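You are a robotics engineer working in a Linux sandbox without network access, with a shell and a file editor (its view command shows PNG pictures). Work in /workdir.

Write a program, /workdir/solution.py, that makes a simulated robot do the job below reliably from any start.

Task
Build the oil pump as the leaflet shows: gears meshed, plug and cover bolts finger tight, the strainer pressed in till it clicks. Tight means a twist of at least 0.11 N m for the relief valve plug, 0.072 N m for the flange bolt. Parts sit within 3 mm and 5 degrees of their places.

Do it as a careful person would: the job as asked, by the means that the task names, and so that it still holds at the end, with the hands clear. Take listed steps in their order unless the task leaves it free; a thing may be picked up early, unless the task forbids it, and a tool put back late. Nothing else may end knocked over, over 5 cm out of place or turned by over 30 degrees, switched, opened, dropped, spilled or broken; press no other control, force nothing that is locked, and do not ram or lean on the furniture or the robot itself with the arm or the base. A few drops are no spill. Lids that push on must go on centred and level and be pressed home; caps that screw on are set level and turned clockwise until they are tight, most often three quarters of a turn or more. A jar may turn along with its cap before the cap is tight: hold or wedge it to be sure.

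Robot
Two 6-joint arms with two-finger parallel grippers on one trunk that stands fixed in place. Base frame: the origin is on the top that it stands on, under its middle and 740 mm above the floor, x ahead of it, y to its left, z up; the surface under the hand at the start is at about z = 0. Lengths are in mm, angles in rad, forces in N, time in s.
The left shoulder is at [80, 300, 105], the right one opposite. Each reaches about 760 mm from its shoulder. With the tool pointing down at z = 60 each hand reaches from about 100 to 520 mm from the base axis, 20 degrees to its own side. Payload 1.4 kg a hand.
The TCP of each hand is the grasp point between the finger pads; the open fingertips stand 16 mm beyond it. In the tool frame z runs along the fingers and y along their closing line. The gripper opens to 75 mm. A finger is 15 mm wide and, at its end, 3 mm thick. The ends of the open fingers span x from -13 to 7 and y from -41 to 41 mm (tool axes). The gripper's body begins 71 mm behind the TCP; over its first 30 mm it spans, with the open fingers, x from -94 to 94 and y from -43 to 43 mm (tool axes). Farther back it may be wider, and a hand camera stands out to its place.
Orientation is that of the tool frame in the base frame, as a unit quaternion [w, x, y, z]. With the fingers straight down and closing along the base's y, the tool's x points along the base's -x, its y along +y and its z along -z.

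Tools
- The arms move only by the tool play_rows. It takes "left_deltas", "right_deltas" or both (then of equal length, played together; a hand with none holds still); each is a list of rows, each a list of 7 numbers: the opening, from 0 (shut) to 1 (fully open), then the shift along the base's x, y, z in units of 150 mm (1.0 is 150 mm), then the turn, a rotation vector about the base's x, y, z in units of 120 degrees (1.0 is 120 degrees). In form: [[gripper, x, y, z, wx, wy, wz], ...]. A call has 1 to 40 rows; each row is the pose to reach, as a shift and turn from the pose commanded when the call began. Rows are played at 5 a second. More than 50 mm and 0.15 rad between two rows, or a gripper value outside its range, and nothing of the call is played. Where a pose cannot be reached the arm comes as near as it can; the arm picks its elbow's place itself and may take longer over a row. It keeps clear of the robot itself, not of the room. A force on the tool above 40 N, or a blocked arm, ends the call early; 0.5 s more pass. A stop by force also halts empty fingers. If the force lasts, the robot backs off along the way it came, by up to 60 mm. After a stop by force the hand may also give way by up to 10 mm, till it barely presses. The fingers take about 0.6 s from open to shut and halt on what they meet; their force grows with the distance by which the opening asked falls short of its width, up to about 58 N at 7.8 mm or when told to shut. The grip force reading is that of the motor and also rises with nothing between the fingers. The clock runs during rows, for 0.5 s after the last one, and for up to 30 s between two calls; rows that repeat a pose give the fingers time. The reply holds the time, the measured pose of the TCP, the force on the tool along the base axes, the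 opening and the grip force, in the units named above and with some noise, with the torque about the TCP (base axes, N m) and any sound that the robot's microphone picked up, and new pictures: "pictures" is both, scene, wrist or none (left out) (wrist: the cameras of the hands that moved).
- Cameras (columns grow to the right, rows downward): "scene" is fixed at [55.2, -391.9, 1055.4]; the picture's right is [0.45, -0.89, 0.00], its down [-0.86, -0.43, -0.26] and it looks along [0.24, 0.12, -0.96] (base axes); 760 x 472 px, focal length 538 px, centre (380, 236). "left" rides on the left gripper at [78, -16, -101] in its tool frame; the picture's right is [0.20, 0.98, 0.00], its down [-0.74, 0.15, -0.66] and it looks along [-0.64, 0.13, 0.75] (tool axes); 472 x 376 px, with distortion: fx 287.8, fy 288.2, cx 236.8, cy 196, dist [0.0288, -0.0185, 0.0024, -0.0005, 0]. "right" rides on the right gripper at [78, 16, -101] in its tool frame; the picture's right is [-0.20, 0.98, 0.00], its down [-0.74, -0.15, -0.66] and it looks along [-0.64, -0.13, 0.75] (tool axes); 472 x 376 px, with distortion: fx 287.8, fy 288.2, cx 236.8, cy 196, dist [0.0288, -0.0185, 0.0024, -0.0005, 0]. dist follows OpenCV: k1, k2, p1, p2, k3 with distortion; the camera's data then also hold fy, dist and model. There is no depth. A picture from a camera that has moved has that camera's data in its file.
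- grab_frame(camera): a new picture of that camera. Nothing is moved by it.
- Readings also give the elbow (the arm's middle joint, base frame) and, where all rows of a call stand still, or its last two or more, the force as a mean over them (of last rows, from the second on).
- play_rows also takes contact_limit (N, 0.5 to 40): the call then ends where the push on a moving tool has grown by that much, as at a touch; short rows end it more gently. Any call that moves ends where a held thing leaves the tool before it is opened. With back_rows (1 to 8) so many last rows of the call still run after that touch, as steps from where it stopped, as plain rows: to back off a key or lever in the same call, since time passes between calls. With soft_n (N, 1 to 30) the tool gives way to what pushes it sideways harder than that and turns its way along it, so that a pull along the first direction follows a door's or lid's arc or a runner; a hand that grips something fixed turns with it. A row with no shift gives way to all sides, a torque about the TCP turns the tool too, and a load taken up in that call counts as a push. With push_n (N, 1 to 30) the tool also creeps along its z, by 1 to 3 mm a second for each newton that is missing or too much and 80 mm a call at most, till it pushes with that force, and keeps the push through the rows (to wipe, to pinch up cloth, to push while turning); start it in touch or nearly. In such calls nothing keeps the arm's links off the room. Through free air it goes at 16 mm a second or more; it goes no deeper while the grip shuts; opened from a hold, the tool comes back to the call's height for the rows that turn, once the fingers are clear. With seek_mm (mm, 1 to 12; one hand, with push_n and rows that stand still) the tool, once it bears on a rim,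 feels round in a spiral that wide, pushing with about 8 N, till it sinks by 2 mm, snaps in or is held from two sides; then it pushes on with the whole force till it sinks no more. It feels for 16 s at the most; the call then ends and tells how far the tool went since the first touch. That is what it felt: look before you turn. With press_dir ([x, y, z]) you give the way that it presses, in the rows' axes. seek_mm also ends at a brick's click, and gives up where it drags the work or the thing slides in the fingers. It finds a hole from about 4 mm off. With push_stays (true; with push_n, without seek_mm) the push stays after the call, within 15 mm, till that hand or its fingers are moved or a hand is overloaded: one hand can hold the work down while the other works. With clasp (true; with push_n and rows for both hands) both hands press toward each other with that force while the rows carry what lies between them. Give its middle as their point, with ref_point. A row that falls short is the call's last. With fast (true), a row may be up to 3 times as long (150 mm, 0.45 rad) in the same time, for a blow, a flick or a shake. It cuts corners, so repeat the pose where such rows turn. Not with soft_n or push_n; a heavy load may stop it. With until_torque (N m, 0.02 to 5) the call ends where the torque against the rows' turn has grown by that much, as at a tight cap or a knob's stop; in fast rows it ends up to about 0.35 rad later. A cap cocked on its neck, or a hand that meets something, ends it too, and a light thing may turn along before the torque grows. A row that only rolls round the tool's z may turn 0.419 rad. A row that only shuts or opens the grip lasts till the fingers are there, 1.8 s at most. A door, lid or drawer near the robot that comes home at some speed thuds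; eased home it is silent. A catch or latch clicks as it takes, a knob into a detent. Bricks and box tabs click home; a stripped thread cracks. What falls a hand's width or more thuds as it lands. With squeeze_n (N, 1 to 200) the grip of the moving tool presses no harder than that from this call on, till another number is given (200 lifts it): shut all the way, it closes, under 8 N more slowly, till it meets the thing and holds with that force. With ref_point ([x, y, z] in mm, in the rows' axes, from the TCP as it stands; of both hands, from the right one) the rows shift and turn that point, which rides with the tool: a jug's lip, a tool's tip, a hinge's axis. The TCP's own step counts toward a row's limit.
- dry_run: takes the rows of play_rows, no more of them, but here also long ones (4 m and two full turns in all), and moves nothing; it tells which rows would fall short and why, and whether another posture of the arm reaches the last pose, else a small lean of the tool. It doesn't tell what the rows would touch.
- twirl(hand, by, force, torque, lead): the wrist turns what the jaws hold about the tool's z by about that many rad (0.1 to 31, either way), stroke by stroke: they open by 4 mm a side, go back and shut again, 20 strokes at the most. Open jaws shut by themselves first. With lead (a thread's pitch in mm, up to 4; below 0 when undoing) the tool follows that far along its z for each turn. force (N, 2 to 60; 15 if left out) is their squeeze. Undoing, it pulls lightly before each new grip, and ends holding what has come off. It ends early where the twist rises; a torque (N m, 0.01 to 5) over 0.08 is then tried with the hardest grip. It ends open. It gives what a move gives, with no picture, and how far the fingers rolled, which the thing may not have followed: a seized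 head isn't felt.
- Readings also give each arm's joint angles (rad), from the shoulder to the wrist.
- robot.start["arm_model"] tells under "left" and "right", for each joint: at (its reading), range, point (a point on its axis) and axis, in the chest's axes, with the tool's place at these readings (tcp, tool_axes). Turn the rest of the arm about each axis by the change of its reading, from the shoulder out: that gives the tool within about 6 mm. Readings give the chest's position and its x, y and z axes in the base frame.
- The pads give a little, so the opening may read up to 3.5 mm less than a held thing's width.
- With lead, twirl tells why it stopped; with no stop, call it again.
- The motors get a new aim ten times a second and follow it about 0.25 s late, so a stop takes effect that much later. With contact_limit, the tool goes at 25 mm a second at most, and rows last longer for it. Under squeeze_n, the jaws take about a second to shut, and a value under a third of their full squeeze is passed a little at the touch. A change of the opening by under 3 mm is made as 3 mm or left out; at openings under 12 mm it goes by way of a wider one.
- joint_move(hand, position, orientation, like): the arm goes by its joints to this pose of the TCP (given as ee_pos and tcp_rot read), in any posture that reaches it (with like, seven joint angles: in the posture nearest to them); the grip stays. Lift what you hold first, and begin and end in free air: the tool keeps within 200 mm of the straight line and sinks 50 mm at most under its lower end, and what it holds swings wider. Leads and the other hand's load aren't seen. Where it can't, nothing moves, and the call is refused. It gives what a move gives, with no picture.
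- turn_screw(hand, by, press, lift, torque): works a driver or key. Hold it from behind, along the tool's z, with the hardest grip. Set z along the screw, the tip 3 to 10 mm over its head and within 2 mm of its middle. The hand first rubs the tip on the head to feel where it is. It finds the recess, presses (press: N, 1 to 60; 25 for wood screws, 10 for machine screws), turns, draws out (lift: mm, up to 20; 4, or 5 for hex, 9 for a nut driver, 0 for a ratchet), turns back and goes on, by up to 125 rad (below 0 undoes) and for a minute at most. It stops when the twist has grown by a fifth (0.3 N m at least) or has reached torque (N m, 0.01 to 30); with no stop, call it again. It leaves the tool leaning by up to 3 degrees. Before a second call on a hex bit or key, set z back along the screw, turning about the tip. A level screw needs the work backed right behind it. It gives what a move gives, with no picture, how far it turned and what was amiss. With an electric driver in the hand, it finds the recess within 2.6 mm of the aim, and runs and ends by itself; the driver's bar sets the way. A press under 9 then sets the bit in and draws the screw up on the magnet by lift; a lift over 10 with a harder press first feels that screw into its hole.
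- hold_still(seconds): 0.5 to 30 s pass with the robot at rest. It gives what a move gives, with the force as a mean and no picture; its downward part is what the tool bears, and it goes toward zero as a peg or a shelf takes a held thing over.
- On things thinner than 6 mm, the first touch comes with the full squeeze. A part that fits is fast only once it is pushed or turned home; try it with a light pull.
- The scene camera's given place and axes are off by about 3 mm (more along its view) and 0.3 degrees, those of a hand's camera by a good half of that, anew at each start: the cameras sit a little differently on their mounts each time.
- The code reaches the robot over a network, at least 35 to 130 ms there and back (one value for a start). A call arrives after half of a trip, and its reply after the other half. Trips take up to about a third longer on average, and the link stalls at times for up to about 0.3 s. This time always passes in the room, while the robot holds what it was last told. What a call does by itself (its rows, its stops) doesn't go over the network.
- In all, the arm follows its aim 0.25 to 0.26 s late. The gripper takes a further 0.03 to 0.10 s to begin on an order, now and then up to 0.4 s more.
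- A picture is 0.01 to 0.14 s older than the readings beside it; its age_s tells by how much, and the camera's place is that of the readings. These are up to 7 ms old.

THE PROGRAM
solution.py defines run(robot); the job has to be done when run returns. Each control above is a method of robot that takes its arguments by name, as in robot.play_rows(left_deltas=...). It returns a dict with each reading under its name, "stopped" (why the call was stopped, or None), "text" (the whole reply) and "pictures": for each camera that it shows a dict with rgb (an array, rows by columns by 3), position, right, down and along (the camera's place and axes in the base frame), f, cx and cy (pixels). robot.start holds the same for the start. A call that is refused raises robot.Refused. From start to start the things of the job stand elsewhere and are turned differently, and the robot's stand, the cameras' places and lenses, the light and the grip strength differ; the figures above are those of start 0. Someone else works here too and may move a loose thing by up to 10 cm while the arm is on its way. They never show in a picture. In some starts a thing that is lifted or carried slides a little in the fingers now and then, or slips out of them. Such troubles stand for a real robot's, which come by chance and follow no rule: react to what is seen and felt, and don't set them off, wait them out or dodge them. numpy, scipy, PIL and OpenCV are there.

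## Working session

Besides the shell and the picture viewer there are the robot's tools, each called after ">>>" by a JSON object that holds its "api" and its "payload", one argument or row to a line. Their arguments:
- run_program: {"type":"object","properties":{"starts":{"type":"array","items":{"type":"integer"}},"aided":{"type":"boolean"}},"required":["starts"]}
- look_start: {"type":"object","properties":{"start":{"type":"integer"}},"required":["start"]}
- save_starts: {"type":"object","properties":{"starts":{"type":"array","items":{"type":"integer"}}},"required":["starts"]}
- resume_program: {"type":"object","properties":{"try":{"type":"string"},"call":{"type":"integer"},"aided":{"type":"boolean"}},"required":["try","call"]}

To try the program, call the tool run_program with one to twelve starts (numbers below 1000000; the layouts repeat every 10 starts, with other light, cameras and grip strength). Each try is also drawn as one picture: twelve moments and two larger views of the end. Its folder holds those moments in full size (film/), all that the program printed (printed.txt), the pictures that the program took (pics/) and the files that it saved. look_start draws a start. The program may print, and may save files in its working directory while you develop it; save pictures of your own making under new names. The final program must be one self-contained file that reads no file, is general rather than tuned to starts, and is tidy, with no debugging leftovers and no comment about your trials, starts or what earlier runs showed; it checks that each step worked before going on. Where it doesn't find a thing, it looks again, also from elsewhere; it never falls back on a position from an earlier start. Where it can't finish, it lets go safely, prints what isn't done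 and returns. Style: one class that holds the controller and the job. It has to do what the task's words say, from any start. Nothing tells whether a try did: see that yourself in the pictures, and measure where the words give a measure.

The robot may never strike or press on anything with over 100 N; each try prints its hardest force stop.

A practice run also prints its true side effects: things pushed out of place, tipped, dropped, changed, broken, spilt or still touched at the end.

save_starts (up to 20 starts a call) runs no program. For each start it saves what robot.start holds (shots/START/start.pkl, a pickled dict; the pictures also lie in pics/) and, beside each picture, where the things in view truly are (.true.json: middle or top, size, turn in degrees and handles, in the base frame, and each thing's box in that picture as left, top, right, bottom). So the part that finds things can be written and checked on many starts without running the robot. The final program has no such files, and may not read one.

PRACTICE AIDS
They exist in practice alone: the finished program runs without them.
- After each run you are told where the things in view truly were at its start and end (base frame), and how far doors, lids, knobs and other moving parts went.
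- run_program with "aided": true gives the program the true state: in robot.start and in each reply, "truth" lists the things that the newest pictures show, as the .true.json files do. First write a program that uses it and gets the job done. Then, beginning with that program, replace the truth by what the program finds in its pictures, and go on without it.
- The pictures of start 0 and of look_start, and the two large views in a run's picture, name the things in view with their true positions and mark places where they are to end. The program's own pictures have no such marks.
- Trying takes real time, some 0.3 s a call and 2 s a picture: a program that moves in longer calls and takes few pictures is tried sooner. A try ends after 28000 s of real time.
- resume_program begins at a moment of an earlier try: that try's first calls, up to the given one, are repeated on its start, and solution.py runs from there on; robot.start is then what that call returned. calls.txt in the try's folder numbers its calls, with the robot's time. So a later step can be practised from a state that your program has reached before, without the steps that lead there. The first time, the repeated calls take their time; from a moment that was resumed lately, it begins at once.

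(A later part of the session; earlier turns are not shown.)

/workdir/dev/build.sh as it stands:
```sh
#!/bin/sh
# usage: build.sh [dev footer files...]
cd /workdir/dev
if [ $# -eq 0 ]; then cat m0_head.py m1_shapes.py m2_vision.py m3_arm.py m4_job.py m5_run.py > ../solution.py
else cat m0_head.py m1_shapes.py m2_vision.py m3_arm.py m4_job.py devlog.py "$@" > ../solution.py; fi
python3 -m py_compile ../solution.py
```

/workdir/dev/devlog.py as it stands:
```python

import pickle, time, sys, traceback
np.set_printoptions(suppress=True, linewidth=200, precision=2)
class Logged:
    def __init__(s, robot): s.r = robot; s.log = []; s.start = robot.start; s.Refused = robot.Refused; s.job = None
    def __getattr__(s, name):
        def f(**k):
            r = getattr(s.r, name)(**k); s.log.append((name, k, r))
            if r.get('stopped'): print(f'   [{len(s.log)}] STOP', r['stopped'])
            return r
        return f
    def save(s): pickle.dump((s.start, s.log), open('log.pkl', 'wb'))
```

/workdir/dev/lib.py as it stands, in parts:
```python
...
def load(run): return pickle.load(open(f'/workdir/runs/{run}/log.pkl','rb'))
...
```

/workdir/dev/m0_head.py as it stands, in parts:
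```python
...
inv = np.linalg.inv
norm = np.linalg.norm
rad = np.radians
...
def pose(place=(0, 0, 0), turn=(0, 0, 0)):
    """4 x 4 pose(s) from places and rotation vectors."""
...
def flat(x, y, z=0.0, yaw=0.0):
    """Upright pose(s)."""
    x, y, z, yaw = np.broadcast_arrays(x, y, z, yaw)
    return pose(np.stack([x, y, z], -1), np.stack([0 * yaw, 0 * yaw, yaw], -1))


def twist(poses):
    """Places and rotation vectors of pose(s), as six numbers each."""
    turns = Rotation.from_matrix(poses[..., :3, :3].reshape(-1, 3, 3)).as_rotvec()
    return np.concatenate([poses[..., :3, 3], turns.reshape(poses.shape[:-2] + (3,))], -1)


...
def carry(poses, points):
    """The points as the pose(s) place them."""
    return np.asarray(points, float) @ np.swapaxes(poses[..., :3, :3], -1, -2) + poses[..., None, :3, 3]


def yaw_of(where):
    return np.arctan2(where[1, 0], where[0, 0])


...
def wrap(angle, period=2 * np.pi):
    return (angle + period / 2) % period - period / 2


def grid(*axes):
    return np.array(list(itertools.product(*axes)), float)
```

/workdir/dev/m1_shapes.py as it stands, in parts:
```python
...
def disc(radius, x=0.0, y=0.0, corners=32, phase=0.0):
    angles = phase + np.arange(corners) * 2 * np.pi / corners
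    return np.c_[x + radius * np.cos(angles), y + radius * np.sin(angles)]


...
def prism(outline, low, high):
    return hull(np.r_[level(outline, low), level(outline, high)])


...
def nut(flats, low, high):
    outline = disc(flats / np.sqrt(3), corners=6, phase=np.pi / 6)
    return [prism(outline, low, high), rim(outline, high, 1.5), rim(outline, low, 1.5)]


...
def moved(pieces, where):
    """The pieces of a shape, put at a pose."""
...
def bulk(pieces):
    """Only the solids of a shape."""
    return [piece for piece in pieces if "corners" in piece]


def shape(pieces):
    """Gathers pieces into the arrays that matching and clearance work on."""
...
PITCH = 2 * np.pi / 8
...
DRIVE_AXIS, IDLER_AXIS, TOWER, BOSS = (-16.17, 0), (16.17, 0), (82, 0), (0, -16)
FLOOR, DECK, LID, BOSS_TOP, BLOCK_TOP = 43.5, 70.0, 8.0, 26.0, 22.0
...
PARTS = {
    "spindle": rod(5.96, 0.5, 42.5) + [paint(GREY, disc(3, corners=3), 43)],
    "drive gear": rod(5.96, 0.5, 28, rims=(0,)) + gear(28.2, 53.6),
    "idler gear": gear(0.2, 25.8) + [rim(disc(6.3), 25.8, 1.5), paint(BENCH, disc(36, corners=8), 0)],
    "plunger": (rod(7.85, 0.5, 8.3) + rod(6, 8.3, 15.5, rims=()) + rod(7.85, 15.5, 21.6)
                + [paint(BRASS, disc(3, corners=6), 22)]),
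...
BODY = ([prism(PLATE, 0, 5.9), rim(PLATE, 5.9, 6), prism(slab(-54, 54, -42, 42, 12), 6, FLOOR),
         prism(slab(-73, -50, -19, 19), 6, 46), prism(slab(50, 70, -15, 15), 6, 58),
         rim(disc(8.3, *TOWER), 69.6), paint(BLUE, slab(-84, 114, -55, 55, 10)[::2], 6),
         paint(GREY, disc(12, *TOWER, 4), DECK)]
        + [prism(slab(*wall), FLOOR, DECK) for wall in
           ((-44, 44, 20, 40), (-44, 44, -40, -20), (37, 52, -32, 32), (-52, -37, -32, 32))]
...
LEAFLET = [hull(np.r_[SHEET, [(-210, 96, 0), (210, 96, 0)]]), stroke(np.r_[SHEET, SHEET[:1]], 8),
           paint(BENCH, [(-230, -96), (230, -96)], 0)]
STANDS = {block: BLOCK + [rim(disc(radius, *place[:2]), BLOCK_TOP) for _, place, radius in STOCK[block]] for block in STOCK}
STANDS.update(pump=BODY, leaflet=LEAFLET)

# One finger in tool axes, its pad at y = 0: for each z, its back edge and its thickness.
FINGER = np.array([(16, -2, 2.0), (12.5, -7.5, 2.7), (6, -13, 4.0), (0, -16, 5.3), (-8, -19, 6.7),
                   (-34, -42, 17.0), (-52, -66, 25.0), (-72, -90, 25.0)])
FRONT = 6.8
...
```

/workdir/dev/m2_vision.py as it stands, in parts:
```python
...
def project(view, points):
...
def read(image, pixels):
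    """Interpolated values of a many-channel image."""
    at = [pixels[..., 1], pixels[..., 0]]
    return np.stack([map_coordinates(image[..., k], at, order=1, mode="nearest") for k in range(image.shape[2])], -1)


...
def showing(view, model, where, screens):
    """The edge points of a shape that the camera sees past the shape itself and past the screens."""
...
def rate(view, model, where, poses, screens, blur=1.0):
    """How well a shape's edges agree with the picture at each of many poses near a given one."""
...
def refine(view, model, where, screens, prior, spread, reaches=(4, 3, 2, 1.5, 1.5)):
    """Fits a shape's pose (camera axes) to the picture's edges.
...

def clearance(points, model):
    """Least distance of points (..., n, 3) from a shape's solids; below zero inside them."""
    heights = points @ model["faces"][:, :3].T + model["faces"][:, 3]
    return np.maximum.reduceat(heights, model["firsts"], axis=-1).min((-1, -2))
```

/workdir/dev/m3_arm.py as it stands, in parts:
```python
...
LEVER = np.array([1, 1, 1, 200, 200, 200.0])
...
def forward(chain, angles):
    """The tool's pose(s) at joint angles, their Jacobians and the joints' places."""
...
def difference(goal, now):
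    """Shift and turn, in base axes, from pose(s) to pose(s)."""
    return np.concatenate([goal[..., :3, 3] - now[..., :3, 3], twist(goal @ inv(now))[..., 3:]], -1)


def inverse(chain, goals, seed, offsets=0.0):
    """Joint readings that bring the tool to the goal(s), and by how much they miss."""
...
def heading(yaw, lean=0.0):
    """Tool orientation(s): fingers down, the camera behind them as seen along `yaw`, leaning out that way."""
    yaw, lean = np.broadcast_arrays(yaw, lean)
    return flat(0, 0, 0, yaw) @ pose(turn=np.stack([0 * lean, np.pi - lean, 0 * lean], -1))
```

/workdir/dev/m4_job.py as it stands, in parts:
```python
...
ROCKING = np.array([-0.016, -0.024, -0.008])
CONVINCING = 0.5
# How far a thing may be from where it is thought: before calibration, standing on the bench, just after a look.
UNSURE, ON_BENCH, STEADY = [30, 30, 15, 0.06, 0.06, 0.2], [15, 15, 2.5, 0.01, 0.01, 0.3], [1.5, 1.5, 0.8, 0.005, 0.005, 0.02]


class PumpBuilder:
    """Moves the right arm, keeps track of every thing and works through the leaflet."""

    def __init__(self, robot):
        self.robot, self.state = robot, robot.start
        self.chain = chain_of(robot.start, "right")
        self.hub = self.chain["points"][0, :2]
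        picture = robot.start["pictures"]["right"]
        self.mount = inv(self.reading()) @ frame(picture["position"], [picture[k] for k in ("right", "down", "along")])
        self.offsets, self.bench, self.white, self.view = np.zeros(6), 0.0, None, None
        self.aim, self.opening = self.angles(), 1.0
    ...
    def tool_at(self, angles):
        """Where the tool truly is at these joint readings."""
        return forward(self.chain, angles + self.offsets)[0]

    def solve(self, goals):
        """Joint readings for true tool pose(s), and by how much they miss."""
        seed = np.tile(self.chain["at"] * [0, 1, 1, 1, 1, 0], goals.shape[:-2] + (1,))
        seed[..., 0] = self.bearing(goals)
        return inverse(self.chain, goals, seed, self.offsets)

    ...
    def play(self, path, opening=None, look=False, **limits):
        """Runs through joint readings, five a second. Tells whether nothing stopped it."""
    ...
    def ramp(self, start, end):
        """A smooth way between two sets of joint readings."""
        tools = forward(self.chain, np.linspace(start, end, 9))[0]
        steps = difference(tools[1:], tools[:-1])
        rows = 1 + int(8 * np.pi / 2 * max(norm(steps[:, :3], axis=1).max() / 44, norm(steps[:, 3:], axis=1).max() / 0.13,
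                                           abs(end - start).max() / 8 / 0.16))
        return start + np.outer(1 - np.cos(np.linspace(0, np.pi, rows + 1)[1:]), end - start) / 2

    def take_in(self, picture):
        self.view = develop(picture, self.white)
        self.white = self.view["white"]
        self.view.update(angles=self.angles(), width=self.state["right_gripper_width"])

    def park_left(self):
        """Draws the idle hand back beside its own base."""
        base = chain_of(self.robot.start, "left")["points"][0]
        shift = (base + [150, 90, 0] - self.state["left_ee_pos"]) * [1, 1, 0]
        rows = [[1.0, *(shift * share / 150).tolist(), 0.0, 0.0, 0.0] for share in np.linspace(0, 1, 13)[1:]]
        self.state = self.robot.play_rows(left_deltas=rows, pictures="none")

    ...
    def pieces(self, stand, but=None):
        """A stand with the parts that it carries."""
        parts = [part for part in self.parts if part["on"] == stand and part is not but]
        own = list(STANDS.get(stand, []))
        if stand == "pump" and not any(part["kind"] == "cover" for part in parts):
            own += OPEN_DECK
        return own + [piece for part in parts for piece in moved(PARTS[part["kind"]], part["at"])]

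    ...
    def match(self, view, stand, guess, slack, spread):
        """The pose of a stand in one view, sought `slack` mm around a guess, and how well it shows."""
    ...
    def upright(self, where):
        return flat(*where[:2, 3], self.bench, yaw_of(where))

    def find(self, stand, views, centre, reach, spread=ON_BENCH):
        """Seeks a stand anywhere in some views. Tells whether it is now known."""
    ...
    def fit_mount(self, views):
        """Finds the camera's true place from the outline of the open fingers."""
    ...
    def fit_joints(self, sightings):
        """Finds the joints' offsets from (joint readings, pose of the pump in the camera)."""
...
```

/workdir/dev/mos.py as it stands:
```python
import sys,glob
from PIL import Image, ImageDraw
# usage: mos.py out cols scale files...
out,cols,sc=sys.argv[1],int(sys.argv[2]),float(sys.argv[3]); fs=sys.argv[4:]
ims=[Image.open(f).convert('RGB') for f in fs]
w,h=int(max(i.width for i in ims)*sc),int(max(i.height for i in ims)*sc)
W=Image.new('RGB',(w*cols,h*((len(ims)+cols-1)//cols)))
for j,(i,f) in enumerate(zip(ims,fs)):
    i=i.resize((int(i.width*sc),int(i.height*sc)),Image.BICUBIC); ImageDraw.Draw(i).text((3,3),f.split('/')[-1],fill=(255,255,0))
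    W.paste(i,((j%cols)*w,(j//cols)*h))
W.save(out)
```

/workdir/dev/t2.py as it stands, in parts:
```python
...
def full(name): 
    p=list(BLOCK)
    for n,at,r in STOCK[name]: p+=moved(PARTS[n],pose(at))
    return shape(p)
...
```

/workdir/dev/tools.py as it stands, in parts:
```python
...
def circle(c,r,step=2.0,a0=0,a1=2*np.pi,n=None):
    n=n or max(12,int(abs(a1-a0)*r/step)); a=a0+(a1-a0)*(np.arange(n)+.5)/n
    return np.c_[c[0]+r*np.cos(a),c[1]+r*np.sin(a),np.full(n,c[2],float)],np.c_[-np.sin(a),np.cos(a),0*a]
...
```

```bash
cd /workdir/dev; python3 - <<'E'
s=open('m1_shapes.py').read()
s=s.replace("disc(flats / np.sqrt(3), corners=6, phase=np.pi / 6)","disc(flats / np.sqrt(3), corners=6)")
s=s.replace('''STANDS.update(pump=BODY, leaflet=LEAFLET)''','''STANDS.update(pump=BODY, leaflet=LEAFLET)
MAST = shape([prism(disc(55, corners=12), 0, 60), prism(disc(35, corners=12), 60, 600)])''')
s+='''

def hand_balls(width):
    """Centres and radii of balls that stand for the hand when its clearance is reckoned."""
    depths = np.r_[16, 13, 10, 6, 0:-73:-8]
    backs, thicks = (np.interp(-depths, -FINGER[:, 0], FINGER[:, k]) for k in (1, 2))
    fingers = [(x, side * (width / 2 + y), z, max(0, -z / 12)) for z, back, thick in zip(depths, backs, thicks)
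               for x in np.linspace(back, FRONT, 4) for y in (0, thick) for side in (1, -1)]
    body = grid(np.linspace(-78, 0, 4), np.linspace(-36, 36, 4), [-84], [26])
    camera = grid([25, 50, 78], [16], [-102], [26])
    return np.r_[fingers, body, camera]
'''
open('m1_shapes.py','w').write(s)
s=open('m2_vision.py').read()
a=s.index('def clearance')
s=s[:a]+'''def clearance(centres, radii, model):
    """Least distance of balls (..., n) from a shape's solids; below zero inside them."""
    heights = centres.astype(np.float32) @ model["faces"][:, :3].T.astype(np.float32) + model["faces"][:, 3].astype(np.float32)
    return (np.maximum.reduceat(heights, model["firsts"], axis=-1).min(-1) - radii).min(-1)
'''
open('m2_vision.py','w').write(s)
s=open('m4_job.py').read()
s=s.replace("[15, 15, 2.5, 0.01, 0.01, 0.3]","[15, 15, 3, 0.013, 0.013, 0.3]")
s=s.replace('''

class PumpBuilder:''','''
# For each part: its width in the fingers, how high the fingertips come on it, and the turn that leaves it the same.
GRIPS = {"spindle": (12, 29, 0), "drive gear": (40.2, 42, PITCH), "idler gear": (40.2, 15, PITCH),
         "plunger": (15.7, 13, 0), "spring": (13.7, 15, 0), "plug": (22, 9.5, np.pi / 3), "dowel": (10, 11, 0),
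         "cover": (28, 10, 2 * np.pi), "bolt": (13, 19.2, np.pi / 3), "strainer": (57, 58, 0)}


def grip_axis(kind):
    return np.array([*(BOSS if kind == "cover" else (0, 0)), GRIPS[kind][1]])


def grip_on(kind, turn, lean):
    """Tool pose(s) that hold a part, in the part's axes."""
    reach = 2.5 + 3 * np.sin(lean)
    return (pose(grip_axis(kind) + np.multiply.outer((FRONT - reach) * np.sin(lean), [0, 0, 1])) @ heading(turn, lean)
            @ pose(np.multiply.outer(reach, [-1, 0, 0]) - [0, 0, 16]))


class PumpBuilder:''')
s=s.replace('''    def take_in(''','''    def room(self, angles, width, but=None):
        """How far the hand, its load and the forearm stay from everything at these joint readings."""
        tools, _, joints = forward(self.chain, angles + self.offsets)
        balls = np.concatenate([hand_balls(width)] + [np.c_[piece["corners"][::2], np.zeros(len(piece["corners"][::2]))]
                                                      for piece in bulk(self.pieces("hand"))])
        forearm = [joints[:, 2] + share * (joints[:, 3] - joints[:, 2]) for share in (0.5, 0.75, 1.0)]
        centres = np.concatenate([carry(tools, balls[:, :3]), np.stack(forearm, 1), joints[:, 4:]], 1)
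        radii = np.r_[balls[:, 3], [55] * 5]
        gaps = [(centres[..., 2] - radii).min(1) - self.bench, clearance(centres, radii, MAST)]
        for stand, where in self.stands.items():
            if stand != "hand" and self.pieces(stand, but):
                gaps.append(clearance(carry(inv(where), centres), radii, shape(bulk(self.pieces(stand, but)))))
        return np.min(gaps, axis=0)

    def strain(self, goals, width, but=None, above=15):
        """How awkward each tool pose is, together with the pose some way above it; 100 or more rules it out."""
        total = 0
        for poses in (goals, pose([0, 0, above]) @ goals):
            angles, miss = self.solve(poses)
            margin = np.minimum(angles - self.chain["low"], self.chain["high"] - angles).min(1)
            total = (total + 100 * (miss > 0.3) + 150 * np.maximum(0.1 - margin, 0) + 1.5 * abs(angles[:, 5])
                     + 8 * np.maximum(0.6 - angles[:, 2], 0) + 200 * np.maximum(-self.room(angles, width, but) - 1.5, 0) ** 0.5)
        return total

    def travel(self, goal, **options):
        """Moves to a tool pose over whatever is in the way."""
        def lifted(angles, height):
            tool = self.tool_at(angles)
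            return self.solve(pose([0, 0, max(height - tool[2, 3], 0)]) @ tool)[0]

        end, width, best = self.solve(goal)[0], 75 * max(self.opening, options.get("opening", 0)), -np.inf
        for height in (None, 80, 110, 140, 175, 210):
            stops = [self.aim] + ([lifted(self.aim, height), lifted(end, height)] if height else []) + [end]
            way = np.concatenate([self.ramp(a, b) for a, b in zip(stops, stops[1:])])
            fine = np.r_[[self.aim], (np.r_[[self.aim], way[:-1]] + way) / 2, way]
            gaps, places = self.room(fine, width), self.tool_at(fine)[:, :3, 3]
            needed = np.min([gaps[k] - 2 + 0.25 * norm(places - places[k], axis=1) for k in (0, -1)], axis=0)
            spare = (gaps - np.minimum(needed, 25)).min()
            if spare > best:
                best, path = spare, way
            if best >= 0:
                break
        return self.play(path, **options)

    def line(self, goal, step):
        """Tool poses on the straight way to a goal."""
        start = self.tool_at(self.aim)
        change = difference(goal, start)
        shares = np.linspace(0, 1, 2 + int(norm(change * LEVER) / step))[1:, None]
        return pose(start[:3, 3] + shares * change[:3], shares * change[3:]) @ pose(-start[:3, 3]) @ start

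    def steer(self, goals, pivot, rocking, **options):
        """Follows tool poses while rocking about a point on the tool, which keeps the joints from sticking."""
        sizes = np.broadcast_to(rocking, len(goals)) * (-1) ** np.arange(len(goals))
        turns = np.outer(sizes, carry(flat(0, 0, 0, self.bearing(goals[0])), [ROCKING])[0])
        points = carry(goals, [pivot])[:, 0]
        return self.play(inverse(self.chain, pose(points, turns) @ pose(-points) @ goals, self.aim, self.offsets)[0], **options)

    def settle(self, goal, pivot=(0, 0, 16), step=8, **options):
        """Goes straight to a pose in free air and comes to rest exactly there."""
        line = self.line(goal, step)
        goals = np.r_[line, [goal] * 9]
        if self.steer(goals, pivot, np.r_[np.full(len(line), 0.7), np.linspace(1.5, 0, 9)], **options):
            behind = self.angles() - self.aim
            self.aim = self.aim + behind * (0.9 if norm(difference(self.tool(), goal)[:3]) > 1.5 else 0.4)
        return not self.state["stopped"]

    def tool(self):
        return self.tool_at(self.angles())

    def take_in(''')
s=s.replace('''        self.view.update(angles=self.angles(), width=self.state["right_gripper_width"])
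''','''        self.view.update(angles=self.angles(), width=self.state["right_gripper_width"])
''')
s+='''
    def see(self, stand, slack=0):
        """Brings a stand's pose up to date from the newest picture. Tells whether it shows there."""
        guess, spread = (self.upright(self.stands[stand]), ON_BENCH) if slack else (self.stands[stand], STEADY)
        where, share = self.match(self.view, stand, guess, slack or 1.5, spread)
        if share > CONVINCING:
            self.stands[stand] = where
        self.note("see", stand, share, difference(where, guess))
        return share > CONVINCING

    def see_part(self, part, spread, slack=0.0, turns=(0,)):
        """Fits one part's pose on its stand, about the point where it is gripped. Tells how well it shows."""
        view, stand, middle = self.view, part["on"], pose(grip_axis(part["kind"]))
        base = inv(self.mount) if stand == "hand" else inv(self.camera(view)) @ self.stands[stand]
        others = bulk(self.pieces(stand, part))
        screens = self.screens(view, stand) + ([(shape(others), base)] if others else [])
        model, prior = shape(moved(PARTS[part["kind"]], inv(middle))), base @ part["at"] @ middle
        steps = np.linspace(-slack, slack, 1 + 2 * int(np.ceil(slack / 0.7)))
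        poses = prior @ flat(*grid(steps, steps, [0], turns).T)
        fit, share, count = refine(view, model, poses[rate(view, model, prior, poses, screens).argmax()], screens, prior,
                                   spread, (3, 2, 1.5, 1.5))
        self.note("part", part["kind"], share, twist(inv(prior) @ fit))
        part["at"] = inv(base) @ fit @ inv(middle)
        return share * min(1, count / 20)

    def note(self, *what):
        pass

    # ------------------------------------------------------------ getting to know the bench

    def look_around(self, radius, height, lean, bearings):
        views = []
        for bearing in rad(bearings):
            place = self.hub + radius * np.array([np.cos(bearing), np.sin(bearing)])
            self.play(self.ramp(self.aim, self.solve(pose([*place, height]) @ heading(bearing, rad(lean)))[0]), look=True)
            views.append(self.view)
        return views

    def survey(self):
        views = self.look_around(240, 190, 14, (-14, 14, 42))
        self.fit_mount(views)
        for view in views[::-1]:
            if self.find("pump", [view], (350, -200), 330, UNSURE):
                break
        pump, sightings = self.stands["pump"], []
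        for roll, lean in ((0, 25), (50, 25), (70, 0), (0, 5), (-70, 0), (-50, 25)):
            yaw = self.bearing(pump) + rad(roll)
            self.travel(pose([*pump[:2, 3], 130]) @ flat(0, 0, 0, yaw) @ pose([25, 0, 0]) @ heading(0, rad(lean)), look=True)
            where, share = self.match(self.view, "pump", self.stands["pump"], 24, UNSURE)
            if share > 0.7:
                sightings.append((self.view["angles"], inv(self.camera(self.view)) @ where))
                self.fit_joints(sightings)
        self.note("calibrated", np.degrees(self.offsets), self.bench, self.mount[:3, 3])
        views += self.look_around(310, 190, 20, (-20, 10, 40, 62)) + self.look_around(150, 160, 0, (60, 30))
        for stand in ("bolt block", "parts block", "leaflet", "cover", "idler gear"):
            self.note("found", stand, self.find(stand, views, (380, -180), 400), self.stands.get(stand, pose())[:3, 3])

    # ------------------------------------------------------------ taking a part

    def where(self, part):
        return (self.tool() if part["on"] == "hand" else self.stands[part["on"]]) @ part["at"]

    def plan_grip(self, part, seat):
        """The turn and lean of the hand that suit both the part's place and its seat on the pump."""
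        kind = part["kind"]
        width, _, period = GRIPS[kind]
        source, target = self.where(part), self.stands["pump"] @ seat
        step = period if 0 < period < 2 else rad(15)
        turns, leans = grid(np.arange(0, 2 * np.pi - 0.01, step), rad([0, 7, 14, 20, 25, 30, 35, 40])).T
        near = abs(wrap(turns + yaw_of(source) - self.bearing(source))) < rad(100)
        turns, leans = turns[near], leans[near]
        there = turns if period > 2 else np.full(len(turns), self.bearing(target) - yaw_of(target))
        cost = (14 * leans + self.strain(source @ grip_on(kind, turns, leans), min(width + 12, 75), part, 25)
                + self.strain(target @ grip_on(kind, there, leans), width, part, 12))
        self.note("grip", kind, np.degrees([turns[cost.argmin()], leans[cost.argmin()]]), cost.min())
        return turns[cost.argmin()], leans[cost.argmin()]

    def take(self, part, seat):
        kind, stand = part["kind"], part["on"]
        width, height, period = GRIPS[kind]
        opening = min(width + 12, 75) / 75
        for again in range(2):
            turn, lean = self.plan_grip(part, seat)
            grip = grip_on(kind, turn, lean)
            if again == 0:
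                self.travel(pose([0, 0, 45]) @ self.where(part) @ grip, opening=1.0, look=True)
                self.see(stand, 12)
                if stand != kind and period:
                    self.see_part(part, [0.3, 0.3, 0.2, 0.003, 0.003, 1], turns=np.linspace(-period / 2, period / 2, 13))
        self.settle(pose([0, 0, 14]) @ self.where(part) @ grip, step=14, opening=opening, look=True)
        self.see(stand)
        self.settle(self.where(part) @ grip, step=5)
        self.play(self.aim[None], opening=0.0, look=True)
        self.see(stand)
        self.note("shut", self.state["right_gripper_width"], self.state["right_finger_force"], twist(inv(self.where(part) @ grip) @ self.tool()))
        sunk = BLOCK_TOP - part["at"][2, 3] if stand != kind else 0
        part.update(at=inv(self.tool()) @ self.where(part) @ flat(0, 0, 0, turn if period < 2 else 0), on="hand")
        self.see_part(part, HELD, 1.4)
        self.steer(self.line(pose([0, 0, sunk + 6]) @ self.tool_at(self.aim), 3), part["at"][:3, 3], 0.7)
        self.steer(self.line(pose([0, 0, 20]) @ self.tool_at(self.aim), 8), part["at"][:3, 3], 0, look=True)
        self.see_part(part, HELD, 1.4)
'''
s=s.replace('''
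# For each part: its width''','''HELD = [1.0, 0.6, 0.25, 0.008, 0.02, 0.05]
# For each part: its width''')
open('m4_job.py','w').write(s)
E
cat >> devlog.py <<'E'
def overlay(j, v, sc=2):
    im = cv2.resize((255*(np.clip(v['rgb'],0,255)/255)**.7).astype(np.uint8), None, fx=sc, fy=sc, interpolation=cv2.INTER_CUBIC)
    for s, W in j.stands.items():
        if j.pieces(s):
            P = inv(j.mount) if s == 'hand' else inv(j.camera(v)) @ W
            for p in project(v, carry(P, showing(v, shape(j.pieces(s)), P, j.screens(v, s))[0])):
                cv2.circle(im, tuple(int(x) for x in ((p+.5)*sc-.5)*16), 11, (0,255,0) if s == 'hand' else (255,0,0), -1, cv2.LINE_AA, 4)
    return im
def fmt(x):
    if isinstance(x, np.ndarray) and x.shape == (6,): return str(x * [1,1,1,57.3,57.3,57.3] + 0)
    return f'{x:.2f}' if isinstance(x, float) else str(x)
class Dev(PumpBuilder):
    def note(s, *w):
        print(f'[{len(s.robot.log)}|{s.state["time_s"]:.0f}]', *map(fmt, w))
    def snap(s, tag=''):
        cv2.imwrite(f'o{len(s.robot.log):03d}{tag}.jpg', overlay(s, s.view)[:600, :, ::-1])
    def truth(s, *names):
        for t in s.state.get('truth', []):
            if any(n in t['name'] for n in names): print('      truth', t['name'], t['centre'], 'yaw', t['yaw'], 'tilt', t['tilt'], t['foot_top_z'])
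    def keep(s, name):
        pickle.dump({k: v for k, v in s.__dict__.items() if k not in ('robot', 'state')}, open(name + '.state', 'wb')); print('KEPT', name, 'after call', len(s.robot.log))
    @classmethod
    def back(c, L, path):
        s = c.__new__(c); s.__dict__.update(pickle.load(open('/workdir/runs/' + path + '.state', 'rb'))); s.robot = L; s.state = L.start; return s
    def part(s, kind, on=None): return next(p for p in s.parts if p['kind'] == kind and (p['on'] != 'pump' if on is None else p['on'] == on))
E
cat > x2.py <<'E'
def bring(j,part,seat,spin=True):
    kind=part['kind']; period=GRIPS[kind][2]
    spins=np.arange(0,2*np.pi-.01,period or rad(15)); seats=seat@flat(0,0,0,spins)
    cost=j.strain(j.stands['pump']@seats@inv(part['at']),GRIPS[kind][0],part,12); return seats[cost.argmin()]
def err(j,part,seat): return twist(inv(j.stands['pump']@seat)@j.where(part))*1
def insert(j,part,seat,high,depths):
    seat=bring(j,part,seat); tip=part['at'][:3,3]
    goal=lambda z: j.stands['pump']@pose([0,0,z])@seat@inv(part['at'])
    j.travel(goal(high+14),look=True); j.see('pump',8); j.see_part(part,HELD,1.4); j.snap()
    if high: j.settle(goal(high+2),tip)
    j.settle(goal(3),tip,step=4,look=True); j.see('pump'); j.see_part(part,HELD,1.4); j.snap(); j.note('hover',err(j,part,seat))
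    for d in depths:
        line=j.line(goal(-d),1.0); j.steer(np.r_[line,[line[-1]]*4],tip,np.r_[np.ones(len(line)),1,.7,.4,0],look=True); j.see('pump')
        j.note('depth',d,err(j,part,seat),j.state['right_force'],[l for l in j.state['text'].split('\n') if 'sound' in l or 'heard' in l]); j.truth(part['kind'].split()[0]); j.snap()
    return seat
def release(j,part,home):
    j.play(j.aim[None],opening=(GRIPS[part['kind']][0]+8)/75); part.update(on='pump',at=home)
    j.steer(j.line(pose([0,0,30])@j.tool_at(j.aim),6),(0,0,16),0,look=True); j.see('pump',3); j.truth(part['kind'].split()[0]); j.snap()
def run(robot):
    L=Logged(robot); j=Dev(L)
    try:
        j.park_left(); j.survey(); j.keep('a')
        p=j.part('spindle'); seat=pose([*IDLER_AXIS,FLOOR]); j.take(p,seat); j.snap(); j.truth('spindle','parts block')
        insert(j,p,seat,26.5,(3,7,12)); release(j,p,pose([*IDLER_AXIS,27])); j.keep('b')
    finally: L.save()
E
./build.sh x2.py
```

```text
(no output)
```

>>> {"api": "run_program", "payload": {
  "starts": [0],
  "aided": true
}}

```text
start 0: the program ran to its end; ended at 91 s after 30 calls; force stops 0; side effects: none; picture: runs/008_start0/film.png
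truly, at the start (base frame, mm): idler spindle middle [186.0, -94.0, 30.0], turned -53.0 degrees; drive gear middle [153.0, -50.0, 33.0], turned -53.0 degrees; idler gear middle [225.0, 8.0, 13.0], turned -65.0 degrees; relief plunger middle [216.0, -134.0, 25.0], turned -53.0 degrees; relief spring middle [170.0, -169.0, 25.0], turned -53.0 degrees; pump cover middle [601.0, -254.0, 13.0], turned -34.0 degrees; dowel middle [107.0, -85.0, 24.0], turned -53.0 degrees; dowel middle [137.0, -125.0, 24.0], turned -53.0 degrees; relief valve plug middle [411.0, -375.0, 27.0], turned -14.0 degrees; oil strainer middle [493.0, -398.0, 44.0], turned -14.0 degrees; flange bolt middle [387.0, -428.0, 25.0], turned -14.0 degrees; flange bolt middle [426.0, -438.0, 25.0], turned 3.0 degrees; flange bolt middle [465.0, -448.0, 25.0], turned 20.0 degrees; flange bolt middle [504.0, -457.0, 25.0], turned 37.0 degrees; bolt block middle [453.0, -411.0, 11.0], turned -14.0 degrees; pump leaflet middle [499.0, 80.0, 133.0], turned -47.0 degrees
truly, at the end (base frame, mm): idler spindle middle [376.0, -163.0, 50.0], turned -90.0 degrees; drive gear middle [153.0, -50.0, 33.0], turned -53.0 degrees; idler gear middle [225.0, 8.0, 13.0], turned -65.0 degrees; pump cover middle [601.0, -254.0, 13.0], turned -34.0 degrees; dowel middle [107.0, -85.0, 24.0], turned -53.0 degrees; dowel middle [137.0, -125.0, 24.0], turned -53.0 degrees; relief valve plug middle [411.0, -375.0, 27.0], turned -14.0 degrees; oil strainer middle [493.0, -398.0, 44.0], turned -14.0 degrees; flange bolt middle [387.0, -428.0, 25.0], turned -14.0 degrees; flange bolt middle [426.0, -438.0, 25.0], turned 3.0 degrees; flange bolt middle [465.0, -448.0, 25.0], turned 20.0 degrees; flange bolt middle [504.0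, -457.0, 25.0], turned 37.0 degrees; wide parts block middle [161.0, -107.0, 11.0], turned -53.0 degrees; pump leaflet middle [499.0, 80.0, 133.0], turned -47.0 degrees; bolt block middle [453.0, -411.0, 11.0], turned -14.0 degrees
[10|27] calibrated [   0.      0.07    1.01  -63.9   -76.93 -264.58] -3.34 [  81.72   17.47 -102.59]
[16|40] found bolt block True [ 455.53 -412.74   -5.53]
[16|40] found parts block True [ 160.03 -105.94   -4.42]
[16|40] found leaflet True [498.38  83.03   0.81]
[16|40] found cover True [ 602.84 -252.97   -5.33]
[16|40] found idler gear True [226.27  13.89  -6.34]
KEPT a after call 16
[16|40] grip spindle [120.   0.] 0.38
[17|59] see parts block 0.79 [-1.27  1.74 -1.33  0.75  0.17  0.41]
[17|59] grip spindle [120.   0.] 0.38
[18|62] see parts block 0.82 [-0.38 -1.43  0.57 -0.11  0.07 -0.02]
[20|66] see parts block 0.82 [-0.23  0.04  0.03 -0.01 -0.08  0.02]
[20|66] shut 10.60 58.40 [ 0.79  0.07  0.3  -0.24  0.12 -0.11]
[20|66] part spindle 0.89 [ 0.3   0.18 -0.02  0.08  0.23  0.19]
[22|70] part spindle 0.98 [ 0.16 -0.15  0.02 -0.05 -0.68  0.14]
      truth idler spindle [187.0, -91.0, 67.0] yaw -53.0 tilt 2 [45.0, 89.0]
      truth wide parts block [161.0, -107.0, 11.0] yaw -53.0 tilt 0 [0.0, 22.0]
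[23|73] see pump 0.97 [-0.87 -0.53 -0.77 -0.    0.11  0.12]
[23|73] part spindle 0.96 [-0.01  0.04  0.02  0.02  0.01  0.2 ]
[25|80] see pump 0.97 [-1.41  0.53  1.23 -0.01  0.04  0.03]
[25|80] part spindle 1.00 [-0.02  0.    0.04  0.03  0.07 -0.05]
[25|80] hover [ 1.84 -0.5   0.8   0.07  0.13 -0.23]
[26|83] see pump 0.97 [-0.17 -0.27 -0.47 -0.01  0.1   0.1 ]
[26|83] depth 3 [ 1.07 -0.07 -1.31 -0.19 -0.25 -0.08] [1.3, 0.3, 1.2] []
      truth idler spindle [376.0, -163.0, 66.0] yaw -91.0 tilt 0 [45.0, 88.0]
[27|86] see pump 0.96 [ 0.32 -0.22 -0.06 -0.06 -0.04 -0.1 ]
[27|86] depth 7 [ 0.69 -0.15 -6.47 -0.15  0.01  0.02] [-2.7, 0.0, -0.7] []
      truth idler spindle [376.0, -163.0, 61.0] yaw -91.0 tilt 1 [40.0, 83.0]
[28|88] see pump 0.97 [-0.22 -0.26  0.43  0.15  0.01 -0.11]
[28|88] depth 12 [  0.67  -0.21 -11.75  -0.11  -0.11  -0.01] [-4.9, -3.0, -3.7] []
      truth idler spindle [376.0, -163.0, 56.0] yaw -91.0 tilt 1 [34.0, 77.0]
[30|91] see pump 0.94 [-0.67  0.09  0.86 -0.03  0.37  0.14]
      truth idler spindle [376.0, -163.0, 50.0] yaw -90.0 tilt 0 [28.0, 71.0]
KEPT b after call 30
```

```bash
cd /workdir
ls runs/008_start0; python3 dev/mos.py v/a.png 2 1 runs/008_start0/o0{22,25,27,30}.jpg
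```

```text
a.state
b.state
calls.txt
film
film.png
log.pkl
o022.jpg
o023.jpg
o025.jpg
o026.jpg
o027.jpg
o028.jpg
o030.jpg
pics
printed.txt
solution.py
```

View /workdir/v/a.png

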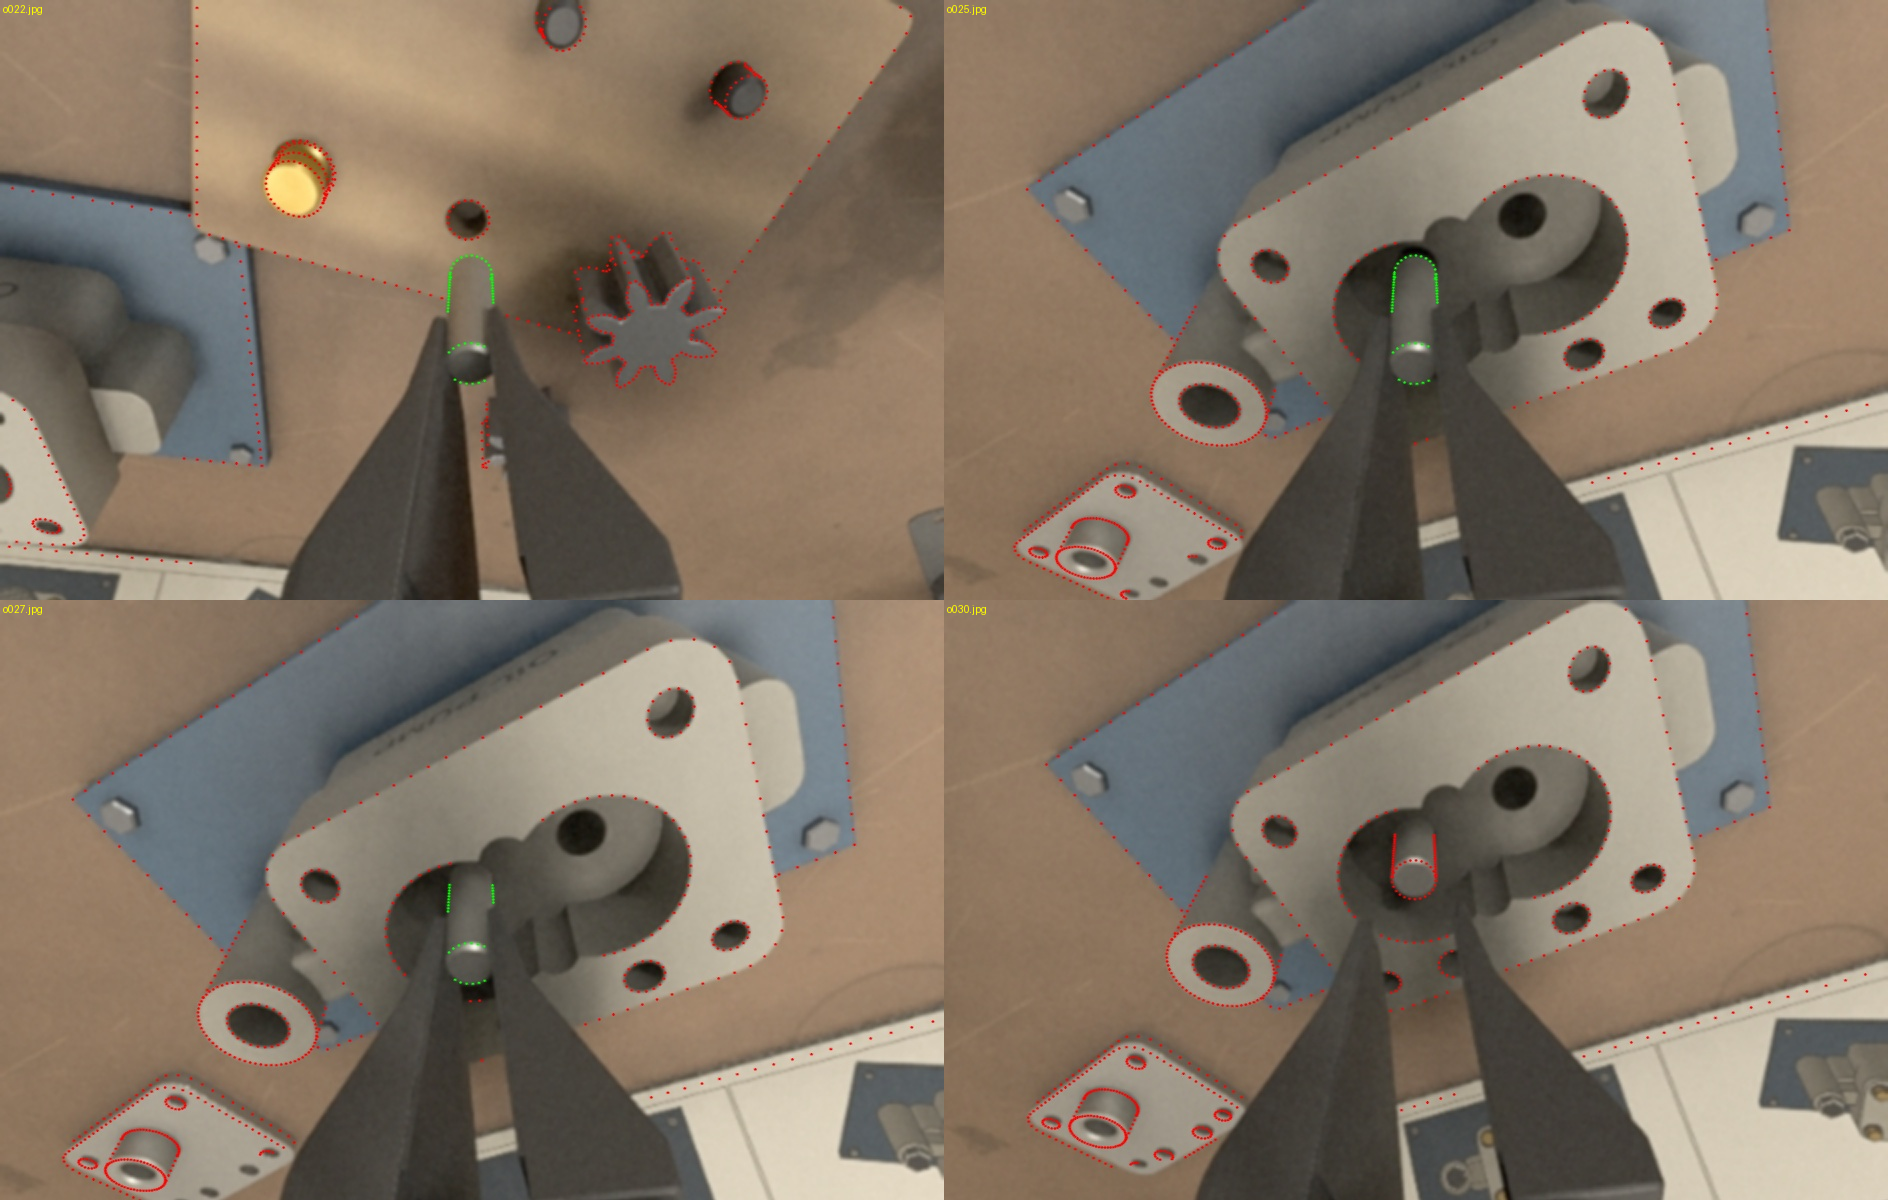

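```bash
cd /workdir; ls dev runs; wc -l dev/m*.py dev/devlog.py dev/x2.py
```

```text
dev:
004_start0.pkl
004_start20.pkl
ba0.pkl
ba0.py
ba1.py
base.py
build.sh
cal.pkl
devlog.py
e1.py
e2.py
e3.py
e4.py
em0.py
em1.py
fing0.py
fing1.py
fits.pkl
fitshape.py
kin.py
lib.py
m0_head.py
m1_shapes.py
m2_vision.py
m3_arm.py
m4_job.py
mos.py
pm.py
t1.py
t2.py
t3.py
t4.py
t5.py
t6.py
tools.py
x1.py
x2.py

runs:
002_start5
003_start0
004_start0
004_start20
005_start0
006_start0
007_start0
007_start1
007_start2
007_start3
007_start4
007_start5
007_start6
007_start7
007_start8
007_start9
008_start0
   76 dev/m0_head.py
  199 dev/m1_shapes.py
  233 dev/m2_vision.py
   53 dev/m3_arm.py
  349 dev/m4_job.py
   11 dev/mos.py
   37 dev/devlog.py
   25 dev/x2.py
  983 total
```

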